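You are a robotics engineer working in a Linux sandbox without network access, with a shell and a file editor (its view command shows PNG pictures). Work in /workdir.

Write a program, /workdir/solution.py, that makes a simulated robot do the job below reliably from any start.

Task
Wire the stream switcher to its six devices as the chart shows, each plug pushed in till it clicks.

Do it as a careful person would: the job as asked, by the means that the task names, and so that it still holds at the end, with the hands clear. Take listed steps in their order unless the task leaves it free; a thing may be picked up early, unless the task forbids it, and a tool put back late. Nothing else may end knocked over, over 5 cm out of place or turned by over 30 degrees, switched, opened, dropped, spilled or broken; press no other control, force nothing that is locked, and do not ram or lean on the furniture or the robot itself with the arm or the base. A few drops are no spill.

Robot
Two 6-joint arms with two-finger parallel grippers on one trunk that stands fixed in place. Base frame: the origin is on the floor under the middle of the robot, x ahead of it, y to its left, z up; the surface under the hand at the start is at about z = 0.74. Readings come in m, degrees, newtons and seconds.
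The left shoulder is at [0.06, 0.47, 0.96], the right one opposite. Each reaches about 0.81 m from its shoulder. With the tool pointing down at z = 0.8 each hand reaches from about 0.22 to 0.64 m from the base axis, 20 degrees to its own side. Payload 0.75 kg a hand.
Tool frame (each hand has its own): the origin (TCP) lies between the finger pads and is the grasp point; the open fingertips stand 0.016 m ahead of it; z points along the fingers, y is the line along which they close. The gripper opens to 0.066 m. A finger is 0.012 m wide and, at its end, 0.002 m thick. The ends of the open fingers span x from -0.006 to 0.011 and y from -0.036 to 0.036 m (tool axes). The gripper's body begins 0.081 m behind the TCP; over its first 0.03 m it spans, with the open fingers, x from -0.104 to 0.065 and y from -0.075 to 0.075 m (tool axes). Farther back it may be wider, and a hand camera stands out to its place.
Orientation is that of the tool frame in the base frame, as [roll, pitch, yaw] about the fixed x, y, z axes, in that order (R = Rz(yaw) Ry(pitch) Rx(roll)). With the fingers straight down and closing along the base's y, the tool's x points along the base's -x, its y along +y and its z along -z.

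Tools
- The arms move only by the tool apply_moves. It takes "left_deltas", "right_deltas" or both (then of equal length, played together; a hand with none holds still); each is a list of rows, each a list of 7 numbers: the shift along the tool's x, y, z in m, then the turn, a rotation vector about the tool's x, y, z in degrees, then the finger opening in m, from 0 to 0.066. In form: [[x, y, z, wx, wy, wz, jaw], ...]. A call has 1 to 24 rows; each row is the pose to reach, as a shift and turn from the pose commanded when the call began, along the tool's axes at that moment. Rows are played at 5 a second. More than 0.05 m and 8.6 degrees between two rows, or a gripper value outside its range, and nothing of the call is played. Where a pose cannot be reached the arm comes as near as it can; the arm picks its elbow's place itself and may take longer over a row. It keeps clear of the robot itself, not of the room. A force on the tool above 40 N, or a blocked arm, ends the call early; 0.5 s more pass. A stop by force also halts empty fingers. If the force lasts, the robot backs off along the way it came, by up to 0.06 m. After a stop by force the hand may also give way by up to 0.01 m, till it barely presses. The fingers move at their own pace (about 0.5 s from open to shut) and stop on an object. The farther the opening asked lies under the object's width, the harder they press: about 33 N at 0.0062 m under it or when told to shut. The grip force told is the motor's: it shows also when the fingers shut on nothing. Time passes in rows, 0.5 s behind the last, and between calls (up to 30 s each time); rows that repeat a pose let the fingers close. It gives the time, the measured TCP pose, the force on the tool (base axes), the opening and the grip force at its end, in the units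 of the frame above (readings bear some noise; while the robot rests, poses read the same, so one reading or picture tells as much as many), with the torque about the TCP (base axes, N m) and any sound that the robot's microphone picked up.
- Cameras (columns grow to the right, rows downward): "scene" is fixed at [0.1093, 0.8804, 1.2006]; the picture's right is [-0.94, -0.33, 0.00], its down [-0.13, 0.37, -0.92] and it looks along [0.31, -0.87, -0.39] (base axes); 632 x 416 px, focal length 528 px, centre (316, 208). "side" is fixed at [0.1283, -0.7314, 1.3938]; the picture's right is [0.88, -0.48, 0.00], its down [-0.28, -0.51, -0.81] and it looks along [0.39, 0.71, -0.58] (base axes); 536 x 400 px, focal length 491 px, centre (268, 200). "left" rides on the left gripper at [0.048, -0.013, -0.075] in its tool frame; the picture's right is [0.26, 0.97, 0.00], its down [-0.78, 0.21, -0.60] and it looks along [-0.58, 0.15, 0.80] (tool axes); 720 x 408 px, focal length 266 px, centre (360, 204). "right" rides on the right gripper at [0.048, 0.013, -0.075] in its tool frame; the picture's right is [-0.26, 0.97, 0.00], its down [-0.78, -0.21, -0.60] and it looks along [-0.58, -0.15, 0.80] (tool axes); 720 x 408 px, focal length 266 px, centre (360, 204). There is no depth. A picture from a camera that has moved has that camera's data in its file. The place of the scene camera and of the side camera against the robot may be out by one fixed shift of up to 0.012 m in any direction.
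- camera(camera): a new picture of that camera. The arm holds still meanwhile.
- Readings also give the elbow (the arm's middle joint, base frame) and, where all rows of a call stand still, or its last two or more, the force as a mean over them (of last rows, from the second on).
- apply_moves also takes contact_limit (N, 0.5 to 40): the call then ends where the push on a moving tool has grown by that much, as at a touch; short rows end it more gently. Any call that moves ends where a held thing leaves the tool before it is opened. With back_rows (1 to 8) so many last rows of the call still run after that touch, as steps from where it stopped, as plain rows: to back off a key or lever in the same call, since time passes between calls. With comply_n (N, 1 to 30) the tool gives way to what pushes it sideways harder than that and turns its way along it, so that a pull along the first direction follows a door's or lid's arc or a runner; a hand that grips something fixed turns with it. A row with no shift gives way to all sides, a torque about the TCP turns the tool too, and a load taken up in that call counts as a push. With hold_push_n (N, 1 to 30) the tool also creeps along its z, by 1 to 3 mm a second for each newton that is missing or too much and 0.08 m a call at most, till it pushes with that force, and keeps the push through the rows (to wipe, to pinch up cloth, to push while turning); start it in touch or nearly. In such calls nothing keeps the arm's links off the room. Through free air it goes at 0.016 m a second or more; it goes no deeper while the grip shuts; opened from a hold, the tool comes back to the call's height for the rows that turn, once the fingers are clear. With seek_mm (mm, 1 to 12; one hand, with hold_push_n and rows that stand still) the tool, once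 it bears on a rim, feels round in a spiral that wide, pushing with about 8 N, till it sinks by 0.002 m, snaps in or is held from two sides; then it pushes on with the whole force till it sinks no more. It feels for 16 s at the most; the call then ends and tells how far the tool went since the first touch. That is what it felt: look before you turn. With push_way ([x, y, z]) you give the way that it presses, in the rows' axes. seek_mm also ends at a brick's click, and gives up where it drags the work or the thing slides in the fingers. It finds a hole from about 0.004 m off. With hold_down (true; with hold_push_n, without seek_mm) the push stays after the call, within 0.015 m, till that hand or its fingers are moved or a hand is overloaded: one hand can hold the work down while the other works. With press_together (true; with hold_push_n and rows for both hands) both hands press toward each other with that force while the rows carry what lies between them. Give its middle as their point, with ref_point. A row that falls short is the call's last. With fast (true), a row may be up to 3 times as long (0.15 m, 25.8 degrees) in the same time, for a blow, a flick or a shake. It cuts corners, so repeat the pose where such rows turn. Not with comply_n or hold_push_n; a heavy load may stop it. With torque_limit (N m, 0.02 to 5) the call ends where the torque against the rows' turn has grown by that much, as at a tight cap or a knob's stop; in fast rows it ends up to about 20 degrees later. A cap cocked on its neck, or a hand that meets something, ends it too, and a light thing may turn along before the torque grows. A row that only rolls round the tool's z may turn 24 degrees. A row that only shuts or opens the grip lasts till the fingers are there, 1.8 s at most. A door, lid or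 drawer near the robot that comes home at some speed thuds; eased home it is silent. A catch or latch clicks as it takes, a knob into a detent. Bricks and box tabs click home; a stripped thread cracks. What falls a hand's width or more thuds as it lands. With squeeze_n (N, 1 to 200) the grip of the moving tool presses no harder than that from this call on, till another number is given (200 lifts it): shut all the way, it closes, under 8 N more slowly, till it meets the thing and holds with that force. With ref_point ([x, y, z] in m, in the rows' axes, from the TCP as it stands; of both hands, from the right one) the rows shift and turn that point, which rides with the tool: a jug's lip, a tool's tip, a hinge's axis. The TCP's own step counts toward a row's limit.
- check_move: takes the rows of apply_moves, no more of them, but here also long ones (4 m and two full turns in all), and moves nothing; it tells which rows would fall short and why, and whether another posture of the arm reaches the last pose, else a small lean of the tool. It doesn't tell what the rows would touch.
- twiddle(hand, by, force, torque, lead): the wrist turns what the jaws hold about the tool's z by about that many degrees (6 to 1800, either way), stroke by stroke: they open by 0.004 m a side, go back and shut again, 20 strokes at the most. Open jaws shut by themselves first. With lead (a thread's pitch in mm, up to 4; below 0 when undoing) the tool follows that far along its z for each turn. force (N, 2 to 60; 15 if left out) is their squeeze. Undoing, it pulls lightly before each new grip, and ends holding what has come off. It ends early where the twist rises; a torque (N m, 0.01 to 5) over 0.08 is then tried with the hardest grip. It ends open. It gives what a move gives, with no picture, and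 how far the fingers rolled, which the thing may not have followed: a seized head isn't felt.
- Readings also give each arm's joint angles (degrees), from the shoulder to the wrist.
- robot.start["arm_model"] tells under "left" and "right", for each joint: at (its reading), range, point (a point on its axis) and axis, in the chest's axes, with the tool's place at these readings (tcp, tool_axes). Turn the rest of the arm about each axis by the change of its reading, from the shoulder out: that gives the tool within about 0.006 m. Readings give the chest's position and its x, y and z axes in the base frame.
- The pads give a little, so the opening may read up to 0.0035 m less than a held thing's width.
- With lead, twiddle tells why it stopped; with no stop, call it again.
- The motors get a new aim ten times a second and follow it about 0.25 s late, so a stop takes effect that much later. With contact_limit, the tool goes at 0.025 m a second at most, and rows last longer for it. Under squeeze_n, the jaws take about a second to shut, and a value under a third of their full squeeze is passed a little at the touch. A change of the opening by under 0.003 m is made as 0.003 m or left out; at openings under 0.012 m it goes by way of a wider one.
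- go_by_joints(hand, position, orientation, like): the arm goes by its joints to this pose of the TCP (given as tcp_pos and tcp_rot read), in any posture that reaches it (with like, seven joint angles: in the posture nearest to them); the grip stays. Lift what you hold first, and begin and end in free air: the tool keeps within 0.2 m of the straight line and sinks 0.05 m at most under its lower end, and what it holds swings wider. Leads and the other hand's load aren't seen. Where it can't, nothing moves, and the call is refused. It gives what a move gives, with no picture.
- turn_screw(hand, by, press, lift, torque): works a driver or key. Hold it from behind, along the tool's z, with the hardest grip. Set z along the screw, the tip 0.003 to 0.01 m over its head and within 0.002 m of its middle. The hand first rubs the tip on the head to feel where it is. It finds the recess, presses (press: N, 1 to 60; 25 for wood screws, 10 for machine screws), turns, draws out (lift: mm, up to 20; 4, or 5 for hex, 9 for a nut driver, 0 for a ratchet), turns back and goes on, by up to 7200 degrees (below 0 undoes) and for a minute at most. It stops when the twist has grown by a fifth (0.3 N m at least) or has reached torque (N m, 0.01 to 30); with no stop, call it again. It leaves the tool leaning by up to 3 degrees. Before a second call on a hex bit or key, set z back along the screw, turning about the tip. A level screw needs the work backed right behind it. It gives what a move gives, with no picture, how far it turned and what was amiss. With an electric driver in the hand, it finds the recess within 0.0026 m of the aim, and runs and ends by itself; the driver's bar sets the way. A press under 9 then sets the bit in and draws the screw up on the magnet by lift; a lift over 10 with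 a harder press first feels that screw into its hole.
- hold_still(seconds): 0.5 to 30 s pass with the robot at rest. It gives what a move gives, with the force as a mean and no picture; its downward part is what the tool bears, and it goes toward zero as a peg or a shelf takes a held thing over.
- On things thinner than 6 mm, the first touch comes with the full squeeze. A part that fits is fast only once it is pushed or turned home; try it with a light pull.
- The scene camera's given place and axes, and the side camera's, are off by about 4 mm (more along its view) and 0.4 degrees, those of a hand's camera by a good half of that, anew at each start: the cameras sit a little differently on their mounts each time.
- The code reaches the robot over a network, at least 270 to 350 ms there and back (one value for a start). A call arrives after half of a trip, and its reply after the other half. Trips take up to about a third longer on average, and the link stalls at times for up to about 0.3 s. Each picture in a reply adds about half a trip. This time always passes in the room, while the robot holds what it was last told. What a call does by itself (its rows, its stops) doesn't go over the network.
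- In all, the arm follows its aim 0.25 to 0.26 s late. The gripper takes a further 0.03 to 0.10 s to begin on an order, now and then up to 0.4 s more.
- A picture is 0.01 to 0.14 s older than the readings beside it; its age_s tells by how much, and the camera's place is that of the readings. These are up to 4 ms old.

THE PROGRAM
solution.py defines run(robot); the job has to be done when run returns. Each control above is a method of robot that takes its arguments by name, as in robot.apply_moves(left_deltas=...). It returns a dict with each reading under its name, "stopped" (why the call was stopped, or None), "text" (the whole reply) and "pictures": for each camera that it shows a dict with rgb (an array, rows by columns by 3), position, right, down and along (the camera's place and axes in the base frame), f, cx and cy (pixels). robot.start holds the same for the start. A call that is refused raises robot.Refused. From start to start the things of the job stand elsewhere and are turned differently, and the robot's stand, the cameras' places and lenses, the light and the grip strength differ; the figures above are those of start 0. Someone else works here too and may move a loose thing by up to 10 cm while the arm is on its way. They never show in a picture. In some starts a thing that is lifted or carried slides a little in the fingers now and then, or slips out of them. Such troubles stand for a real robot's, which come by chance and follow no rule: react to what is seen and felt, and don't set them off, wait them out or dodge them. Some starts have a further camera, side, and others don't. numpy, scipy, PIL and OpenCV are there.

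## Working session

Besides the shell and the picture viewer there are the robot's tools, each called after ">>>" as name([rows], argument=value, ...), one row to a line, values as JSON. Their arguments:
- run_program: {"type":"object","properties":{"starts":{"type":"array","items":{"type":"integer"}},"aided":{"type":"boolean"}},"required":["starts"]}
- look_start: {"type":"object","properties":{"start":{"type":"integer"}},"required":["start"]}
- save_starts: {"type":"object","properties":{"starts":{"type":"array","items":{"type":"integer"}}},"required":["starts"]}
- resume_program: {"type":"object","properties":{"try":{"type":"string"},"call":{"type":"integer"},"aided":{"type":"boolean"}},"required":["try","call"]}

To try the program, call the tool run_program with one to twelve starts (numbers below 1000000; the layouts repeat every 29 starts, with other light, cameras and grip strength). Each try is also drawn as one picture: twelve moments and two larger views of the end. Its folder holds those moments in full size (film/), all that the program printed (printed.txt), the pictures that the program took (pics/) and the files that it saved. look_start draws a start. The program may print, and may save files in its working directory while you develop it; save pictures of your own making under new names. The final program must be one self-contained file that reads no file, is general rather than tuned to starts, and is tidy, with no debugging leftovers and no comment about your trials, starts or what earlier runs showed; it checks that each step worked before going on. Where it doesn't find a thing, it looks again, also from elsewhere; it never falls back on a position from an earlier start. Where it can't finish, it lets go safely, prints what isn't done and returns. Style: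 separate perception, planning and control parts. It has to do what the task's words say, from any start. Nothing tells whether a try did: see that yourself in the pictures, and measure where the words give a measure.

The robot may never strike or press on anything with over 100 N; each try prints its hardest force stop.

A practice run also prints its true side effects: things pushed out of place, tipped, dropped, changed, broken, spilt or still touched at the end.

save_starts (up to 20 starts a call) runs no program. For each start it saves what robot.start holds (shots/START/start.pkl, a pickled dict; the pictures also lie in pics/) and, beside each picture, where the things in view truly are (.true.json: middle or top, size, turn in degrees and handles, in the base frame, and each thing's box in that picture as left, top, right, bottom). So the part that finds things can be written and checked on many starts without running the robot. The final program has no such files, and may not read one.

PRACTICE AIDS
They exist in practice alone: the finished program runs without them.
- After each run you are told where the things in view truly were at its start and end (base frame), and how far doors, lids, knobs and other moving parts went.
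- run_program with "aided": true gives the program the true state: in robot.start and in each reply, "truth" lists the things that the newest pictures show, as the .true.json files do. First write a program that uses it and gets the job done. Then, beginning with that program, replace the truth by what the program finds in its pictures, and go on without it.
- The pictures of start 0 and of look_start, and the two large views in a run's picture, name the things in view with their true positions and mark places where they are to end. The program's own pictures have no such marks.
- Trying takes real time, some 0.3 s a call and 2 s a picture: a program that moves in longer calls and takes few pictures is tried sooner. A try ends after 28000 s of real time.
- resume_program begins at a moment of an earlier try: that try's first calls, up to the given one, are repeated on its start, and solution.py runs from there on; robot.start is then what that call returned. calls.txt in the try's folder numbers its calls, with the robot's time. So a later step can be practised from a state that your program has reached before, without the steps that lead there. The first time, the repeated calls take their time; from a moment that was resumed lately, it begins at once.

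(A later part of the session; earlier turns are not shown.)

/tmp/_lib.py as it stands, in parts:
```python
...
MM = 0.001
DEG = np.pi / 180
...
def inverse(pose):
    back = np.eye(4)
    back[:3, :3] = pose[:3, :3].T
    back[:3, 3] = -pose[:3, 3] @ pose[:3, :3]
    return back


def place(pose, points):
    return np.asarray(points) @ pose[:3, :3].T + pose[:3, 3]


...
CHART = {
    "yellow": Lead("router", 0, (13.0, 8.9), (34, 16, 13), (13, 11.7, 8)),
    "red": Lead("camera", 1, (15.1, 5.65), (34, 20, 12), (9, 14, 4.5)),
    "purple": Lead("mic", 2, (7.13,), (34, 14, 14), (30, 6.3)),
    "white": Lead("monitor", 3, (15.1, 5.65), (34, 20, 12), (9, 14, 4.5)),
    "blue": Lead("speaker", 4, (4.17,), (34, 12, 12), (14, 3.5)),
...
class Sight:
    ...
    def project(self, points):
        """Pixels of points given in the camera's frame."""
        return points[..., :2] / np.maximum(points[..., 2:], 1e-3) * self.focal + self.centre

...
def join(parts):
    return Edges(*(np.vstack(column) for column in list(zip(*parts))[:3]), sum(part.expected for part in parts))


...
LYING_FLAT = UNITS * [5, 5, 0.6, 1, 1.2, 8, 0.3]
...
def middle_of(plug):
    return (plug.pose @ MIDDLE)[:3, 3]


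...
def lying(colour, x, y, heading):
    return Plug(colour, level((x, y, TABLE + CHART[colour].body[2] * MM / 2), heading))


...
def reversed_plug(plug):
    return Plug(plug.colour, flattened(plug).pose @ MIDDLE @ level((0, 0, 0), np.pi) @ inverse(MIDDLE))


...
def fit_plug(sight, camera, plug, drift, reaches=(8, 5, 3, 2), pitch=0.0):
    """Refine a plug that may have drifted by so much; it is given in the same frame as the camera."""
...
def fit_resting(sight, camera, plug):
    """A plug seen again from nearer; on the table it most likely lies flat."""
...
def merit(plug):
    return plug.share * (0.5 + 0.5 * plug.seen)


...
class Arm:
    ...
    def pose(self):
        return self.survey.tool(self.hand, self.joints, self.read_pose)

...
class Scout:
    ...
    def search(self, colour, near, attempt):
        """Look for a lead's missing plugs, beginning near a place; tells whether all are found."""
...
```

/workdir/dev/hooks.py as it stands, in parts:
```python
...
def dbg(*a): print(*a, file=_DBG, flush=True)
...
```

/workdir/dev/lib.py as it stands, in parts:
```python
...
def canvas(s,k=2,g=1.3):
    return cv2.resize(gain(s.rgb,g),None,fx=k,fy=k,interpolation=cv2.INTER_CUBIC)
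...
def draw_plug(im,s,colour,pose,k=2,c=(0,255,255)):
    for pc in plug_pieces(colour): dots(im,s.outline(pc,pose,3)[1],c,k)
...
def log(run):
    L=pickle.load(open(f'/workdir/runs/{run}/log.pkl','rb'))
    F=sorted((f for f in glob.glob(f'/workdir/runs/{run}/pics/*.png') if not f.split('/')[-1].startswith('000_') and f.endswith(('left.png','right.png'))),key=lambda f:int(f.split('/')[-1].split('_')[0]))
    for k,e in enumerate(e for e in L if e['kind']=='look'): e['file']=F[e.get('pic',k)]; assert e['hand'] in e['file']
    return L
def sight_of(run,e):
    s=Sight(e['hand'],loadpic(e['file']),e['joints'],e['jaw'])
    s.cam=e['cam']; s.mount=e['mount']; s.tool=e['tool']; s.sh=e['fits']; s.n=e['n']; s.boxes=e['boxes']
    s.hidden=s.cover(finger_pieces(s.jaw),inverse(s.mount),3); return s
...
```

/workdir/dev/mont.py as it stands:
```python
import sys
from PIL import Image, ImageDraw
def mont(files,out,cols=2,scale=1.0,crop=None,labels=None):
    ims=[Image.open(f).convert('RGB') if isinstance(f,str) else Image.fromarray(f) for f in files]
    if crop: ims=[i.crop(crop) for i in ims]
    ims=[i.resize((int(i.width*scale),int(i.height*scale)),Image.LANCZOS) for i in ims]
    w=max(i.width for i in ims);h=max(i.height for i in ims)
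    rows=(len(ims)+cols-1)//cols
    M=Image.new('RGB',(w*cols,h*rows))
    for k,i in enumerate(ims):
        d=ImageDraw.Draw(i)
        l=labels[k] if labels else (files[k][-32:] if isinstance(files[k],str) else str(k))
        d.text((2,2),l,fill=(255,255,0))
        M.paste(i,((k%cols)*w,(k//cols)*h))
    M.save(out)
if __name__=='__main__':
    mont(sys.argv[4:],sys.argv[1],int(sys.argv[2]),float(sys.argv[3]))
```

```bash
cd /workdir; cat dev/t23.py; cat dev/t37.py; cat > dev/t39.py <<'E'
import re,glob,ast
rows={}
for f in sorted(glob.glob('/workdir/runs/01[5-9]_start*/dbg.txt')):
    T=open(f).read(); n=int(f.split('start')[1].split('/')[0])%29
    b=re.search(r"boxes (\{.*\})",T); m=re.search(r"  map (.*) \|",T)
    if not(b and m): continue
    B=ast.literal_eval(b.group(1)); sx,sy,_=B['switcher']
    P=sorted(((int(y)-sy,c,int(x)-sx,int(h)) for c,x,y,h in re.findall(r"(\w)\((-?\d+),(-?\d+),(-?\d+)\)",m.group(1))),reverse=True)
    rows[n]=f"{n:2d} {f.split('/')[-2]:12s} sw({sx:.0f},{sy:4.0f}) "+' '.join(f"{c}{y:+4.0f}" for y,c,x,h in P)+f" | x {min(p[2] for p in P):.0f}..{max(p[2] for p in P):.0f} | "+' '.join(f"{k[:3]}{v[1]-sy:+.0f}" for k,v in sorted(B.items(),key=lambda e:-e[1][1]) if k!='switcher')
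for n in sorted(rows): print(rows[n])
E
python3 dev/t39.py
```

```text
from lib import *
# offline check of planning on logged scans
for run in sys.argv[1:]:
    L=[e for e in log(run) if e['kind']=='look' and e.get('scan')]
    S,e=state_at(run,41); T=Table(S); t=time.time()
    for e in [e for e in L if e['n']<42]:
        s=sight_of(run,e); S.camera=lambda sight,state=None: sight.cam; T.update(s)
    print(run,time.time()-t,S.part('switcher'))
    P=lambda p: f"{p.colour[0]}({p.pose[0,3]*1e3:.0f},{p.pose[1,3]*1e3:.0f},{np.degrees(heading_of(p.pose)):.0f})"
    print(' '.join(P(p) for p in T.plugs()))
    order=lead_order(T,list(CHART)); print(order)
    for k,c in enumerate(order):
        paths=[cord_path(S,x) for x in order[k:]]
        for p in T.plugs():
            if p.colour in order[k+1:] and is_endangered(paths[0],p):
                t=time.time(); st=Handling(T,p).aside(paths[:order.index(p.colour)-k]); print('  ',c,'endangers',P(p),st and (st.grip.hand,round(st.grip.lean/DEG),P(st.spot)),round(time.time()-t,1))
        p,b=moves_of(T,c)[0]; t=time.time(); st=Handling(T,p).to_socket(b); print(c,P(p),b,st and (st.grip.hand,round(st.grip.lean/DEG),st.grip.back,st.box,st.spot and P(st.spot)),round(time.time()-t,1))
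from lib import *
import re
from plan import topdown
ims=[];lb=[]
for d in sorted(glob.glob('/workdir/runs/01[789]_*')):
    run=d.split('/')[-1]; T=open(d+'/dbg.txt').read()
    if run in('018_start25',): continue
    sw=eval(re.search(r'boxes (.*)',T).group(1))['switcher']
    steps=[(m.start(),m.group(1),m.group(2)) for m in re.finditer(r'== #\d+ (\w+) (\w)\(',T)]
    order=''.join(dict.fromkeys(c for _,b,c in steps if b not in('spot','drag')))
    first='w' if order.index('w')<order.index('r') else 'r'; other='r' if first=='w' else 'w'
    pos=[p for p,b,c in steps if c==first and b not in('spot','drag')]
    last=[p for p in pos if p<min([q for q,b,c in steps if c==other and b not in('spot','drag')])][-1]
    line=T[:last].rsplit('  map',1)[1].split('\n')[0]
    ys=[int(int(y)-sw[1]) for y in re.findall(other+r'\(\d+,(-?\d+),',line)]
    ms=list(re.finditer(r'\?\?  #(\d+) swi w',T))
    print(run,order,first,sorted(ys),'POP' if 'pop' in T else '')
    if not ms: continue
    n=int(ms[-1].group(1)); e=next(e for e in log(run) if e['kind']=='look' and e['n']>=n); s=sight_of(run,e)
    im,_=topdown(s,sw[1]*MM-.13,sw[1]*MM+.17,sw[0]*MM-.2,sw[0]*MM,.0012); ims.append(im); lb.append(f"{run[1:3]}_{run[9:]} {first}{sorted(ys)}")
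mont(ims,'/workdir/view/a.png',6,1,labels=lb)
 0 019_start29  sw(552,  29) p+407 p+338 y+291 y+221 w+161 w +71 r -26 r -96 g-154 g-224 b-331 b-400 | x -90..-27 | rou+407 cam+291 mic+189 mon-205 spe-315 pow-412
 1 018_start30  sw(536, -64) p+407 p+337 y+265 y+188 w+137 w +64 r -21 r -90 g-161 g-227 b-319 b-387 | x -81..-20 | rou+404 cam+289 mic+186 mon-207 spe-317 pow-414
 2 018_start31  sw(551, -61) p+407 p+346 y+281 y+212 w+133 w +74 r  +0 r -74 g-197 g-264 b-314 b-373 | x -187..-44 | rou+401 cam+289 mic+189 mon-205 spe-315 pow-411
 3 018_start32  sw(555,  39) p+397 p+327 y+242 y+174 w+126 w +65 r -27 r -97 g-150 g-225 b-304 b-369 | x -132..-41 | rou+404 cam+290 mic+188 mon-204 spe-315 pow-413
 4 019_start33  sw(530,  37) p+410 p+348 y+269 y+199 w +74 w  +2 r -67 r-140 g-231 g-297 b-341 b-411 | x -80..-1 | rou+401 cam+295 mic+195 mon-200 spe-310 pow-402
 5 018_start34  sw(540, -47) p+395 p+326 y+254 y+184 w+123 w +58 r -76 r-145 g-200 g-261 b-306 b-374 | x -112..-17 | rou+392 cam+286 mic+189 mon-209 spe-319 pow-409
 6 019_start35  sw(530,  37) p+361 p+287 y+232 y+177 w +96 w +23 r -21 r -86 g-160 g-229 b-316 b-383 | x -132..-28 | rou+400 cam+294 mic+197 mon-201 spe-311 pow-404
 7 019_start36  sw(549, -62) p+401 p+332 y+273 y+201 w+104 w +37 r -19 r -77 g-216 g-281 b-333 b-397 | x -142..-42 | rou+396 cam+290 mic+188 mon-205 spe-315 pow-405
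 8 018_start37  sw(557,  37) p+386 p+321 y+251 y+181 w+118 w +51 r -44 r-103 g-150 g-219 b-302 b-361 | x -162..-53 | rou+402 cam+290 mic+195 mon-206 spe-316 pow-406
 9 019_start38  sw(529,  43) p+409 p+338 y+248 y+178 w +69 w  +5 r -63 r-124 g-183 g-256 b-318 b-383 | x -165..-15 | rou+403 cam+288 mic+188 mon-208 spe-318 pow-408
10 019_start39  sw(525,  42) p+385 p+328 y+255 y+187 w+105 w +36 r -24 r -85 g-169 g-233 b-328 b-391 | x -152..-26 | rou+402 cam+290 mic+190 mon-205 spe-315 pow-405
11 019_start40  sw(532,  99) p+393 p+313 y+265 y+198 w+131 w +62 r -35 r-105 g-146 g-216 b-305 b-370 | x -142..-38 | rou+403 cam+286 mic+186 mon-204 spe-319 pow-409
12 019_start41  sw(548,  42) p+396 p+348 y+266 y+204 w+120 w +54 r  -1 r -80 g-198 g-238 b-360 b-422 | x -147..-37 | rou+400 cam+291 mic+185 mon-205 spe-315 pow-405
13 019_start42  sw(545, -59) p+379 p+315 y+239 y+171 w+129 w +61 r -13 r -83 g-135 g-206 b-319 b-382 | x -148..-27 | rou+402 cam+290 mic+190 mon-205 spe-315 pow-405
14 019_start43  sw(537, -68) p+405 p+337 y+228 y+158 w+106 w +45 r -27 r -88 g-196 g-265 b-314 b-382 | x -149..-21 | rou+399 cam+293 mic+191 mon-202 spe-312 pow-401
15 019_start44  sw(522,  42) p+363 p+295 y+240 y+169 w+116 w +46 r  -3 r -85 g-201 g-257 b-334 b-392 | x -110..-23 | rou+395 cam+289 mic+189 mon-206 spe-317 pow-408
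16 017_start16  sw(535,  40) p+391 p+323 y+265 y+207 w+137 w +66 r -45 r-113 g-158 g-228 b-283 b-343 | x -133..-10 | rou+393 cam+287 mic+187 mon-208 spe-318 pow-408
17 015_start17  sw(539,  35) p+405 p+336 y+268 y+200 w+144 w +73 r  -4 r -78 g-169 g-234 b-279 b-350 | x -128..-16 | rou+398 cam+292 mic+192 mon-203 spe-313 pow-414
18 017_start18  sw(552,  47) p+341 p+272 y+231 y+179 w +85 w +24 r -36 r-106 g-191 g-261 b-299 b-369 | x -133..-32 | rou+397 cam+291 mic+191 mon-204 spe-314 pow-404
19 017_start19  sw(554,  42) p+363 p+299 y+223 y+156 w +88 w +31 r -33 r -96 g-187 g-253 b-288 b-357 | x -172..-37 | rou+404 cam+291 mic+190 mon-205 spe-315 pow-411
20 015_start20  sw(497,  -6) p+404 p+335 y+235 y+175 w+107 w +47 r  -7 r -73 g-147 g-216 b-310 b-369 | x -117..-40 | rou+397 cam+291 mic+190 mon-205 spe-316 pow-410
21 017_start21  sw(500,  -6) p+374 p+309 y+222 y+153 w+129 w +64 r -35 r-104 g-231 g-301 b-350 b-410 | x -119..-30 | rou+404 cam+290 mic+186 mon-205 spe-315 pow-405
22 017_start22  sw(555, -63) p+361 p+289 y+237 y+166 w+134 w +66 r -19 r-107 g-154 g-224 b-294 b-365 | x -125..-35 | rou+399 cam+290 mic+190 mon-205 spe-315 pow-414
23 017_start23  sw(494,  35) p+417 p+360 y+247 y+189 w+108 w +36 r -31 r -93 g-162 g-230 b-293 b-358 | x -118..-55 | rou+405 cam+292 mic+192 mon-204 spe-314 pow-411
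24 018_start53  sw(486, 146) p+382 p+312 y+228 y+158 w +78 w +15 r -51 r-121 g-204 g-281 b-336 b-394 | x -108..-44 | rou+402 cam+287 mic+187 mon-208 spe-318 pow-408
25 019_start25  sw(540, 142) p+371 p+301 y+228 y+163 w+106 w +37 r  -5 r -75 g-175 g-244 b-285 b-354 | x -113..-71 | rou+401 cam+295 mic+195 mon-201 spe-311 pow-405
26 018_start26  sw(551, -64) p+415 p+351 y+257 y+187 w+142 w +72 r -46 r-115 g-213 g-277 b-327 b-394 | x -146..-53 | rou+396 cam+290 mic+192 mon-205 spe-316 pow-413
27 015_start27  sw(554,  40) p+393 p+332 y+273 y+209 w +96 w +32 r -18 r -87 g-176 g-237 b-283 b-345 | x -185..-33 | rou+406 cam+290 mic+193 mon-205 spe-315 pow-414
28 018_start28  sw(553,  39) p+371 p+320 y+205 y+145 w +83 w +17 r -75 r-138 g-180 g-249 b-364 b-433 | x -143..-37 | rou+398 cam+291 mic+191 mon-204 spe-316 pow-408
```

```bash
cd /workdir; cat dev/t33.py; cat dev/t36.py; cat dev/t38.py; grep -n "other way round" runs/01[6-9]*/dbg.txt; grep -n -B6 -A6 "other way round" runs/019_start43/dbg.txt | cut -c1-220
```

```text
from lib import *
import re
def rolled(plug,roll):
    pose=flattened(plug).pose@frame(turn=(roll,0,0))
    return Plug(plug.colour,raised(pose,TABLE-place(pose,plug_pieces(plug.colour)[0])[:,2].min()))
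def turned(plug): return plug._replace(pose=plug.pose@MIDDLE@level((0,0,0),np.pi)@inverse(MIDDLE))
ROLLED=UNITS*[5,5,1.5,10,5,8,.3]
out=[]
for run in sorted(glob.glob('/workdir/runs/01[78]_*')):
    r=run.split('/')[-1]
    if r=='018_start25': continue
    lines=open(run+'/dbg.txt').read().split('\n'); ns={}
    for i,l in enumerate(lines):
        if l.startswith('    sight'): ns[int(lines[i-1].split()[1])]=l
        if 'not where it was' in l and lines[i-1].startswith('  look'): ns[int(lines[i-1].split()[1])]='LOST'
    L=[e for e in log(r) if e['kind']=='look']; prev=None
    for e in L:
        if e['n'] in ns:
            if ns[e['n']]=='LOST':
                if prev is None or prev[0]!=e['n']-2: continue
                p=prev[1]
            else:
                c,T=e['plugs'][-1]; p=Plug(c,e['cam']@T)
            prev=(e['n'],p)
            if p.pose[2,3]>0.760: continue
            s=sight_of(r,e)
            f=fit_resting(s,s.cam,p)
            if f.share>0.93 and e['n']%5: continue
            b=fit_plug(s,s.cam,turned(flattened(f)),LYING_FLAT,(7,4,3,2))
            rs=[fit_plug(s,s.cam,rolled(p,a*DEG),ROLLED,(10,6,4,3,2)) for a in (30,-30,60,-60,90)]
            rb=max(rs,key=merit); ro=np.degrees(Rotation.from_matrix(rb.pose[:3,:3]).as_euler('xyz'))
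            out.append((r,e['n'],p.colour,f.share,merit(b)-merit(f),merit(rb)-merit(f),rb.share,ro[0],middle_of(rb)[2],ns[e['n']]=='LOST'))
pickle.dump(out,open('/tmp/t33.pkl','wb'))
print(len(out)); print('reversed')
for x in sorted(out,key=lambda x:-x[4])[:16]: print(x[0],x[1],x[2],np.round(x[3:9],2),x[9])
print('rolled')
for x in sorted(out,key=lambda x:-x[5])[:40]: print(x[0],x[1],x[2],np.round(x[3:9],3),x[9])
from lib import *
import re
def drags(pats):
    for d in sorted(sum((glob.glob(f'/workdir/runs/{p}*') for p in pats),[])):
        run=d.split('/')[-1]; T=open(d+'/dbg.txt').read()
        if run=='018_start25': continue
        for m in re.finditer(r'== #(\d+) drag (\w)\((-?\d+),(-?\d+),(-?\d+)\)(.*?)(?=\n  map|\n\?\?|\Z)',T,re.S):
            body=m.group(6); w=re.findall(r' w(-?\d+\.\d)',body)
            yield run,int(m.group(1)),next(c for c in CHART if c[0]==m.group(2)),int(m.group(3))*MM,int(m.group(4))*MM,int(m.group(5))*DEG,('!!' in body),min(map(float,w))
if __name__=='__main__':
  ims=[];lb=[]
  for run,n,c,x,y,h,bad,w in drags(['017','018','019']):
    if not bad: continue
    L=[e for e in log(run) if e['kind']=='look' and e['n']>n]
    e=next(e for e in L if abs(e['jaw'])<.03); s=sight_of(run,e)
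    g=min(2.2,170/np.percentile(s.grey,85)); im=canvas(s,1,g)
    p=lying(c,x,y,h); pts=place(p.pose,np.outer(np.linspace(-.01,.01,9),(1,0,0))); pts[:,2]=TABLE+.003
    px=s.project(place(inverse(s.cam),pts)); dots(im,px,(0,255,255),1); u,v=px[4].astype(int)
    im=cv2.copyMakeBorder(im,100,100,100,100,0); crop=im[v+10:v+190,u+10:u+190][::-1,::-1]
    ims.append(cv2.resize(crop,None,fx=1.7,fy=1.7,interpolation=cv2.INTER_CUBIC)); lb.append(f'{run} {n} {c[0]} w{w}')
  mont(ims,'/workdir/view/a.png',5,1,labels=lb)
from lib import *
ims=[];lb=[]
for arg in sys.argv[1:]:
    run,n,c=arg.split(':'); run=run.replace('_','_start'); tb=table_at(run,int(n)); colour=next(x for x in CHART if x[0]==c[0])
    if c.endswith('s') or not tb.loose[colour]:
        box=next(b for b,x in tb.survey.filled if x==colour); plug=Plug(colour,tb.survey.socket(box,colour),engaged=True)
    else: plug=tb.loose[colour][0]
    t=time.time(); cord=trace_cord(tb,plug); t=time.time()-t
    y=np.mean([k.place.pose[1,3] for k in cord]); im,to=table_image(tb,y-.25,y+.25); draw_cord(im,to,tb,cord)
    print(arg,f'{t:.2f}s',{o[0]:[round(d*1e3) for d in passes_under(tb,cord,o)] for o in CHART if o!=colour and passes_under(tb,cord,o)})
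    ims.append(im); lb.append(arg)
mont(ims,'/workdir/view/a.png',3,1,labels=lb)
runs/019_start29/dbg.txt:504:!! #368 the plug lies the other way round
runs/019_start29/dbg.txt:517:!! #376 the plug lies the other way round
runs/019_start43/dbg.txt:72:!! #68 the plug lies the other way round
runs/019_start43/dbg.txt:1149:!! #815 the plug lies the other way round
66-  map y(516,90,5)* y(511,160,4)* r(419,-156,-30)* r(442,-95,-30)* p(499,337,-12)* p(483,269,-12)* w(457,-23,-4)* w(466,38,-4)* b(388,-450,-12)* b(404,-382,-13)* g(436,-333,-5)* g(443,-264,-7)* | red bgwpy
67-== #64 spot w(466,38,-4) z746 s0.92 l lean31 back28 gap4 pull0 w(494,51,0)
68-  #65 t94 rg [ 301.3 -330.9  974.9] F[7.4, 3.4, 0.3] w66.1  
69-  #66 t97 lg [398.   44.3 899.3] F[-9.0, 11.7, -2.8] w66.1  
70-  #67 t98 la [422.4  41.2 814.5] F[4.1, -5.5, -0.2] w33.8  
71-  look 68 {'swi': 0.98, 'mic': 1.0}  
72:!! #68 the plug lies the other way round
73-  #69 t101 la [406.4  42.4 842.6] F[7.6, -10.0, -2.8] w33.8  
74-  #70 t103 la [403.4  44.5 884.6] F[0.5, 0.6, -4.1] w66.1  
75-  map y(516,90,5) y(511,160,4) r(419,-156,-30) r(442,-95,-30) p(499,337,-12) p(483,269,-12) w(457,-23,-4) w(466,38,-4) b(388,-450,-12) b(404,-382,-13) g(436,-333,-5) g(443,-264,-7) | red bgwpy
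76-  #71 t104 lg [395.8  42.3 899.3] F[-10.1, 12.6, -1.8] w66.1  
77-  look 72 {'swi': 1.0, 'cam': 1.0, 'mic': 1.0}  
78-  map y(524,100,6)* y(511,160,4) r(441,-95,-31)* r(418,-155,-33)* p(502,344,-14)* p(488,277,-11)* w(475,47,-2)* w(456,-23,-4)* b(388,-450,-12) b(404,-382,-13) g(436,-333,-5) g(443,-264,-7) | red bgwpy
--
1143-== #811 switcher y(495,175,-27) z747 s1.00 l lean25 back24 gap2 pull0 
1144-  #812 t1232 la [456.3 195.  816.7] F[0.7, -1.1, 4.0] w30.0  
1145-  look 813 {'rou': 1.0, 'cam': 1.0, 'mic': 1.0}  
1146-    sight [494.3 174.3 746.5][ -0.6   0.3 -27.8] s0.96 seen0.78 b0.08 from [495.2 174.9 746.6][  3.7   0.3 -27.3]
1147-  #814 t1234 la [464.8 188.6 777.3] F[-7.0, 5.0, 3.9] w19.8  
1148-  look 815 {'rou': 1.0, 'cam': 1.0, 'mic': 1.0}  
1149:!! #815 the plug lies the other way round
1150-  #816 t1237 la [453.7 196.2 808.3] F[7.8, -4.5, -4.4] w19.8  
1151-  #817 t1238 la [443.2 195.2 883.7] F[-0.6, 1.3, -4.6] w66.1  
1152-  map y(495,175,-27) w(478,163,8) w(513,101,-15) | yellow w
1153-  #818 t1240 lg [425.9 188.4 901.4] F[-7.3, 7.2, -0.4] w66.1  
1154-  look 819 {'cam': 1.0, 'mic': 1.0}  
1155-  map y(495,174,-28)* w(478,163,9)* w(513,101,-15) | yellow w
```

```bash
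cd /workdir; cat src/p3*.py
```

```text
# ---------------------------------------------------------------- perception: pictures and edges

Edges = namedtuple("Edges", "points pixels normals expected")


def sample(image, pixels):
    maps = np.asarray(pixels, np.float32) - 0.5
    return cv2.remap(image, maps[..., 0], maps[..., 1], cv2.INTER_LINEAR, borderMode=cv2.BORDER_REPLICATE)


def disc(size):
    return cv2.getStructuringElement(cv2.MORPH_ELLIPSE, (size, size))


class Sight:
    """One picture of a hand's camera, with the readings that go with it."""

    def __init__(self, hand, picture, joints, jaw):
        self.hand, self.joints, self.jaw = hand, joints, jaw
        self.rgb = picture["rgb"].astype(np.float32)
        self.grey = self.rgb.mean(2)
        self.focal, self.centre = picture["f"], np.array([picture["cx"], picture["cy"]])
        axes = np.c_[picture["right"], picture["down"], picture["along"]]
        self.read_pose = frame(picture["position"], Rotation.from_matrix(axes).as_rotvec())
        self.hidden = np.zeros(self.grey.shape, np.uint8)
        brightest = self.rgb.max(2)
        neutral = self.rgb[(brightest > 45) & (self.rgb.min(2) > 0.72 * brightest)]
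        balance = np.median(neutral / neutral.mean(1, keepdims=True), 0) if len(neutral) > 500 else 1
        smooth = cv2.GaussianBlur(self.rgb / balance, (0, 0), 0.6)
        self.hue, saturation, self.value = cv2.split(cv2.cvtColor(smooth, cv2.COLOR_RGB2HSV))
        self.chroma = saturation * self.value
        self.tints = {}

    def strength(self, colour, brightness):
        if colour not in self.tints:
            hue, saturation = HUES[colour]
            apart = abs((self.hue - hue + 180) % 360 - 180)
            self.tints[colour] = np.clip((24 - apart) / 10, 0, 1) * self.chroma / saturation
        return self.tints[colour] / (brightness + 10)

    def likeness(self, colour):
        """How much each pixel has a lead's colour, from 0 to 1; for white, how much it lacks colour."""
        if colour not in HUES:
            return np.clip(2.5 - 10 * self.chroma / (self.value + 10), 0, 1)
        return np.clip(1.6 * self.strength(colour, self.value) - 0.4, 0, 1)

    def other_leads(self, colour):
        """Mask of what has the colour of another lead."""
        coloured = np.max([self.likeness(other) for other in HUES if other != colour], 0) > 0.6
        return cv2.dilate(cv2.erode(np.uint8(coloured), disc(2)), disc(5))

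    def tone(self, colour):
        """A picture in which a lead of that colour is brighter than what is round it."""
        if colour not in HUES:
            return self.grey
        return 40 + 100 * self.strength(colour, cv2.GaussianBlur(self.value, (0, 0), 4))

    def project(self, points):
        """Pixels of points given in the camera's frame."""
        return points[..., :2] / np.maximum(points[..., 2:], 1e-3) * self.focal + self.centre

    def rays(self, pixels):
        return np.c_[(pixels - self.centre) / self.focal, np.ones(len(pixels))]

    def cover(self, pieces, pose, margin):
        """Mask of the convex pieces of a thing at a pose in the camera's frame."""
        mask = np.zeros_like(self.hidden)
        for piece in pieces:
            points = place(pose, piece)
            points = points[points[:, 2] > 0.005]
            if len(points) > 2:
                corners = np.round(self.project(points) - 0.5).astype(np.int32)
                cv2.fillConvexPoly(mask, cv2.convexHull(corners), 1)
        return cv2.dilate(mask, disc(2 * margin + 1))

    def shows(self, pixels, hidden):
        height, width = self.grey.shape
        inside = ((pixels > 3) & (pixels < [width - 3, height - 3])).all(-1)
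        columns, rows = np.moveaxis(np.clip(pixels, 0, [width - 1, height - 1]).astype(int), -1, 0)
        return inside & (hidden[rows, columns] == 0)

    def outline(self, piece, pose, spacing=3.0):
        """Points along the silhouette of a convex piece, with their pixels and outward normals."""
        points = place(pose, piece)
        ahead = points[:, 2] > 0.02
        if ahead.sum() < 3:
            return np.zeros((0, 3)), np.zeros((0, 2)), np.zeros((0, 2))
        pixels = self.project(points[ahead])
        ring = cv2.convexHull(pixels.astype(np.float32), returnPoints=False).ravel()
        ring = np.r_[ring, ring[0]]
        sides = np.diff(pixels[ring], axis=0)
        ends = np.r_[0, np.cumsum(length(sides) + 1e-9)]
        count = max(10, int(ends[-1] / spacing))
        along = (np.arange(count) + 0.5) * ends[-1] / count
        outward = np.c_[sides[:, 1], -sides[:, 0]] / np.diff(ends)[:, None]
        near = min(1.5, ends[-1] / 16)
        before, here, after = (outward[np.searchsorted(ends[1:-1], (along + d) % ends[-1])]
                               for d in (-near, 0, near))
        smooth = (before * after).sum(1) > 0.3
        points = np.stack([np.interp(along, ends, axis) for axis in piece[ahead][ring].T], 1)[smooth]
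        return points, self.project(place(pose, points)), here[smooth]

    def edges(self, image, outline, hidden, reach, sign=1):
        """Steps from bright to dark (sign -1: dark to bright, 0: either) across an outline, within reach of it."""
        seen = self.shows(outline[1], hidden)
        points, pixels, normals = (part[seen] for part in outline)
        if not len(points):
            return Edges(points, pixels, normals, 0)
        offsets = np.arange(-reach - 1, reach + 1.01, 0.25)
        lines = pixels[:, None] + offsets[:, None] * normals[:, None]
        sideways = normals[:, None, ::-1] * [-1, 1]
        profile = sum(sample(image, lines + k * sideways) for k in (-1, 0, 1)) / 3
        drop, offsets = profile[:, :-8] - profile[:, 8:], offsets[4:-4]
        drop = sign * drop if sign else abs(drop)
        best = np.arange(len(drop)), np.argmax(drop * np.exp(-0.5 * (offsets / reach) ** 2), 1)
        weight = np.maximum(drop - 0.6 * drop[best][:, None], 0) * (abs(offsets - offsets[best[1], None]) < 1.6)
        offset = (weight * offsets).sum(1) / (weight.sum(1) + 1e-9)
        contrast = drop[best] / (2 * profile[:, 4:-4][best] + 10)
        good = (contrast > 0.035) & (abs(offset) < reach - 0.3)
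        return Edges(points[good], (pixels + offset[:, None] * normals)[good], normals[good], len(points))

    def misses(self, edges, pose):
        return ((self.project(place(pose, edges.points)) - edges.pixels) * edges.normals).sum(1)

    def agreement(self, edges, pose):
        """Number of edge points that a pose explains."""
        return int((abs(self.misses(edges, pose)) < 0.9).sum())

    def dark_spots(self):
        """Middles and areas (pixels) of small dark patches on an even ground: possible sockets."""
        grey = cv2.GaussianBlur(self.grey, (0, 0), 0.6)
        ground = cv2.morphologyEx(grey, cv2.MORPH_CLOSE, disc(25))
        spots = []
        for share in (0.8, 0.68, 0.55):
            count, labels, stats, middles = cv2.connectedComponentsWithStats(np.uint8(grey < share * ground))
            for label in np.flatnonzero(self.shows(middles, self.hidden) & (stats[:, 4] >= 3) & (stats[:, 4] < 900)):
                x, y, width, height, _ = stats[label]
                middle = middles[label] + 0.5
                if min(x, y) < 3 or any(length(middle - spot[:2]) < 3 for spot in spots):
                    continue
                window = np.s_[y - 3:y + height + 3, x - 3:x + width + 3]
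                patch, spot = grey[window], np.uint8(labels[window] == label)
                inner, outer = (cv2.dilate(spot, np.ones((size, size), np.uint8)) > 0 for size in (3, 7))
                low, usual, high = np.percentile(patch[outer & ~inner], [10, 50, 90])
                if low > 0.8 * usual and high < 1.25 * usual and usual > 20 and patch[spot > 0].min() < 0.7 * usual:
                    spots.append(np.r_[middle, np.clip((usual - patch[inner]) / (0.7 * usual), 0, 1).sum()])
        return np.reshape(spots, (-1, 3))


def join(parts):
    return Edges(*(np.vstack(column) for column in list(zip(*parts))[:3]), sum(part.expected for part in parts))


Estimate = namedtuple("Estimate", "value spread")


def fit_edges(sight, prior, poses_of, edges_of, reaches, start=None, free=None):
    """Robust fit of a state to a picture.

    poses_of(state) gives the poses of some things in the camera's frame, edges_of(poses, reach)
    the edges found for each. Returns the new estimate and, for each thing, the number of edge
    points that it explains and the number that should be in view.
    """
    state = np.array(prior.value if start is None else start, float)
    stiffness = np.linalg.inv(prior.spread)
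    for reach in reaches:
        found = edges_of(poses_of(state), reach)

        def misses(trial):
            return np.concatenate([sight.misses(*pair) for pair in zip(found, poses_of(trial))])

        miss = misses(state)
        slope = np.zeros((len(miss), len(state)))
        for index in range(len(state)) if free is None else free:
            nudged = state.copy()
            nudged[index] += 1e-6
            slope[:, index] = (misses(nudged) - miss) / 1e-6
        for _ in range(3):
            weight = 1 / (1 + (4 * miss / reach) ** 2) / 0.6 ** 2
            information = slope.T @ (slope * weight[:, None]) + stiffness
            step = -np.linalg.solve(information, slope.T @ (weight * miss) + stiffness @ (state - prior.value))
            state, miss = state + step, miss + slope @ step
    tally = [(sight.agreement(edges, pose), edges.expected) for edges, pose in zip(found, poses_of(state))]
    return Estimate(state, np.linalg.inv(information)), tally
```

```bash
cd /workdir; cat > dev/t40.py <<'E'
from lib import *
ims=[];lb=[]
for run,n,c,x,y,h in (('019_start43',68,'white',466,38,-4),('019_start43',815,'yellow',494.3,174.3,-27.8),('019_start29',368,None,0,0,0),('019_start29',376,None,0,0,0)):
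    if c is None:
        m=[m for m in re.finditer(r'== #(\d+) \w+ (\w)\((-?\d+),(-?\d+),(-?\d+)\)',open(f'/workdir/runs/{run}/dbg.txt').read()) if int(m.group(1))<n][-1]
        c=next(k for k in CHART if k[0]==m.group(2)); x,y,h=map(int,m.groups()[2:])
    e=next(e for e in log(run) if e['kind']=='look' and e['n']>=n); s=sight_of(run,e)
    p=lying(c,x*MM,y*MM,h*DEG); f=fit_resting(s,s.cam,p); b=fit_plug(s,s.cam,reversed_plug(f),LYING_FLAT)
    print(run,n,c,[(round(q.share,2),round(q.seen,2),round(merit(q),2),(q.pose[:3,3]*1e3).round()) for q in (f,b)])
    im=canvas(s,3,min(2.2,170/np.percentile(s.grey,85))); w=inverse(s.cam)
    draw_plug(im,s,c,w@f.pose,3,(0,255,255)); draw_plug(im,s,c,w@b.pose,3,(255,0,255))
    u,v=(s.project(place(w,middle_of(f)))*3).astype(int); im=cv2.copyMakeBorder(im,300,300,300,300,0)
    ims.append(im[v+50:v+550,u+50:u+550]); lb.append(f'{run} {n}')
mont(ims,'/workdir/view/a.png',4,0.75,labels=lb)
E
cd dev; python3 t40.py
```

```text
019_start43 68 white [(0.44, np.float64(1.0), np.float64(0.44), array([474.,  47., 746.])), (0.84, np.float64(1.0), np.float64(0.84), array([440.,  48., 746.]))]
019_start43 815 yellow [(0.85, np.float64(0.71), np.float64(0.73), array([494., 174., 747.])), (0.92, np.float64(0.72), np.float64(0.8), array([463., 190., 747.]))]
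019_start29 368 yellow [(0.68, np.float64(0.88), np.float64(0.64), array([479., 214., 746.])), (0.79, np.float64(0.86), np.float64(0.74), array([503., 234., 747.]))]
019_start29 376 yellow [(0.7, np.float64(0.87), np.float64(0.66), array([479., 214., 746.])), (0.76, np.float64(0.86), np.float64(0.71), array([503., 234., 747.]))]
```

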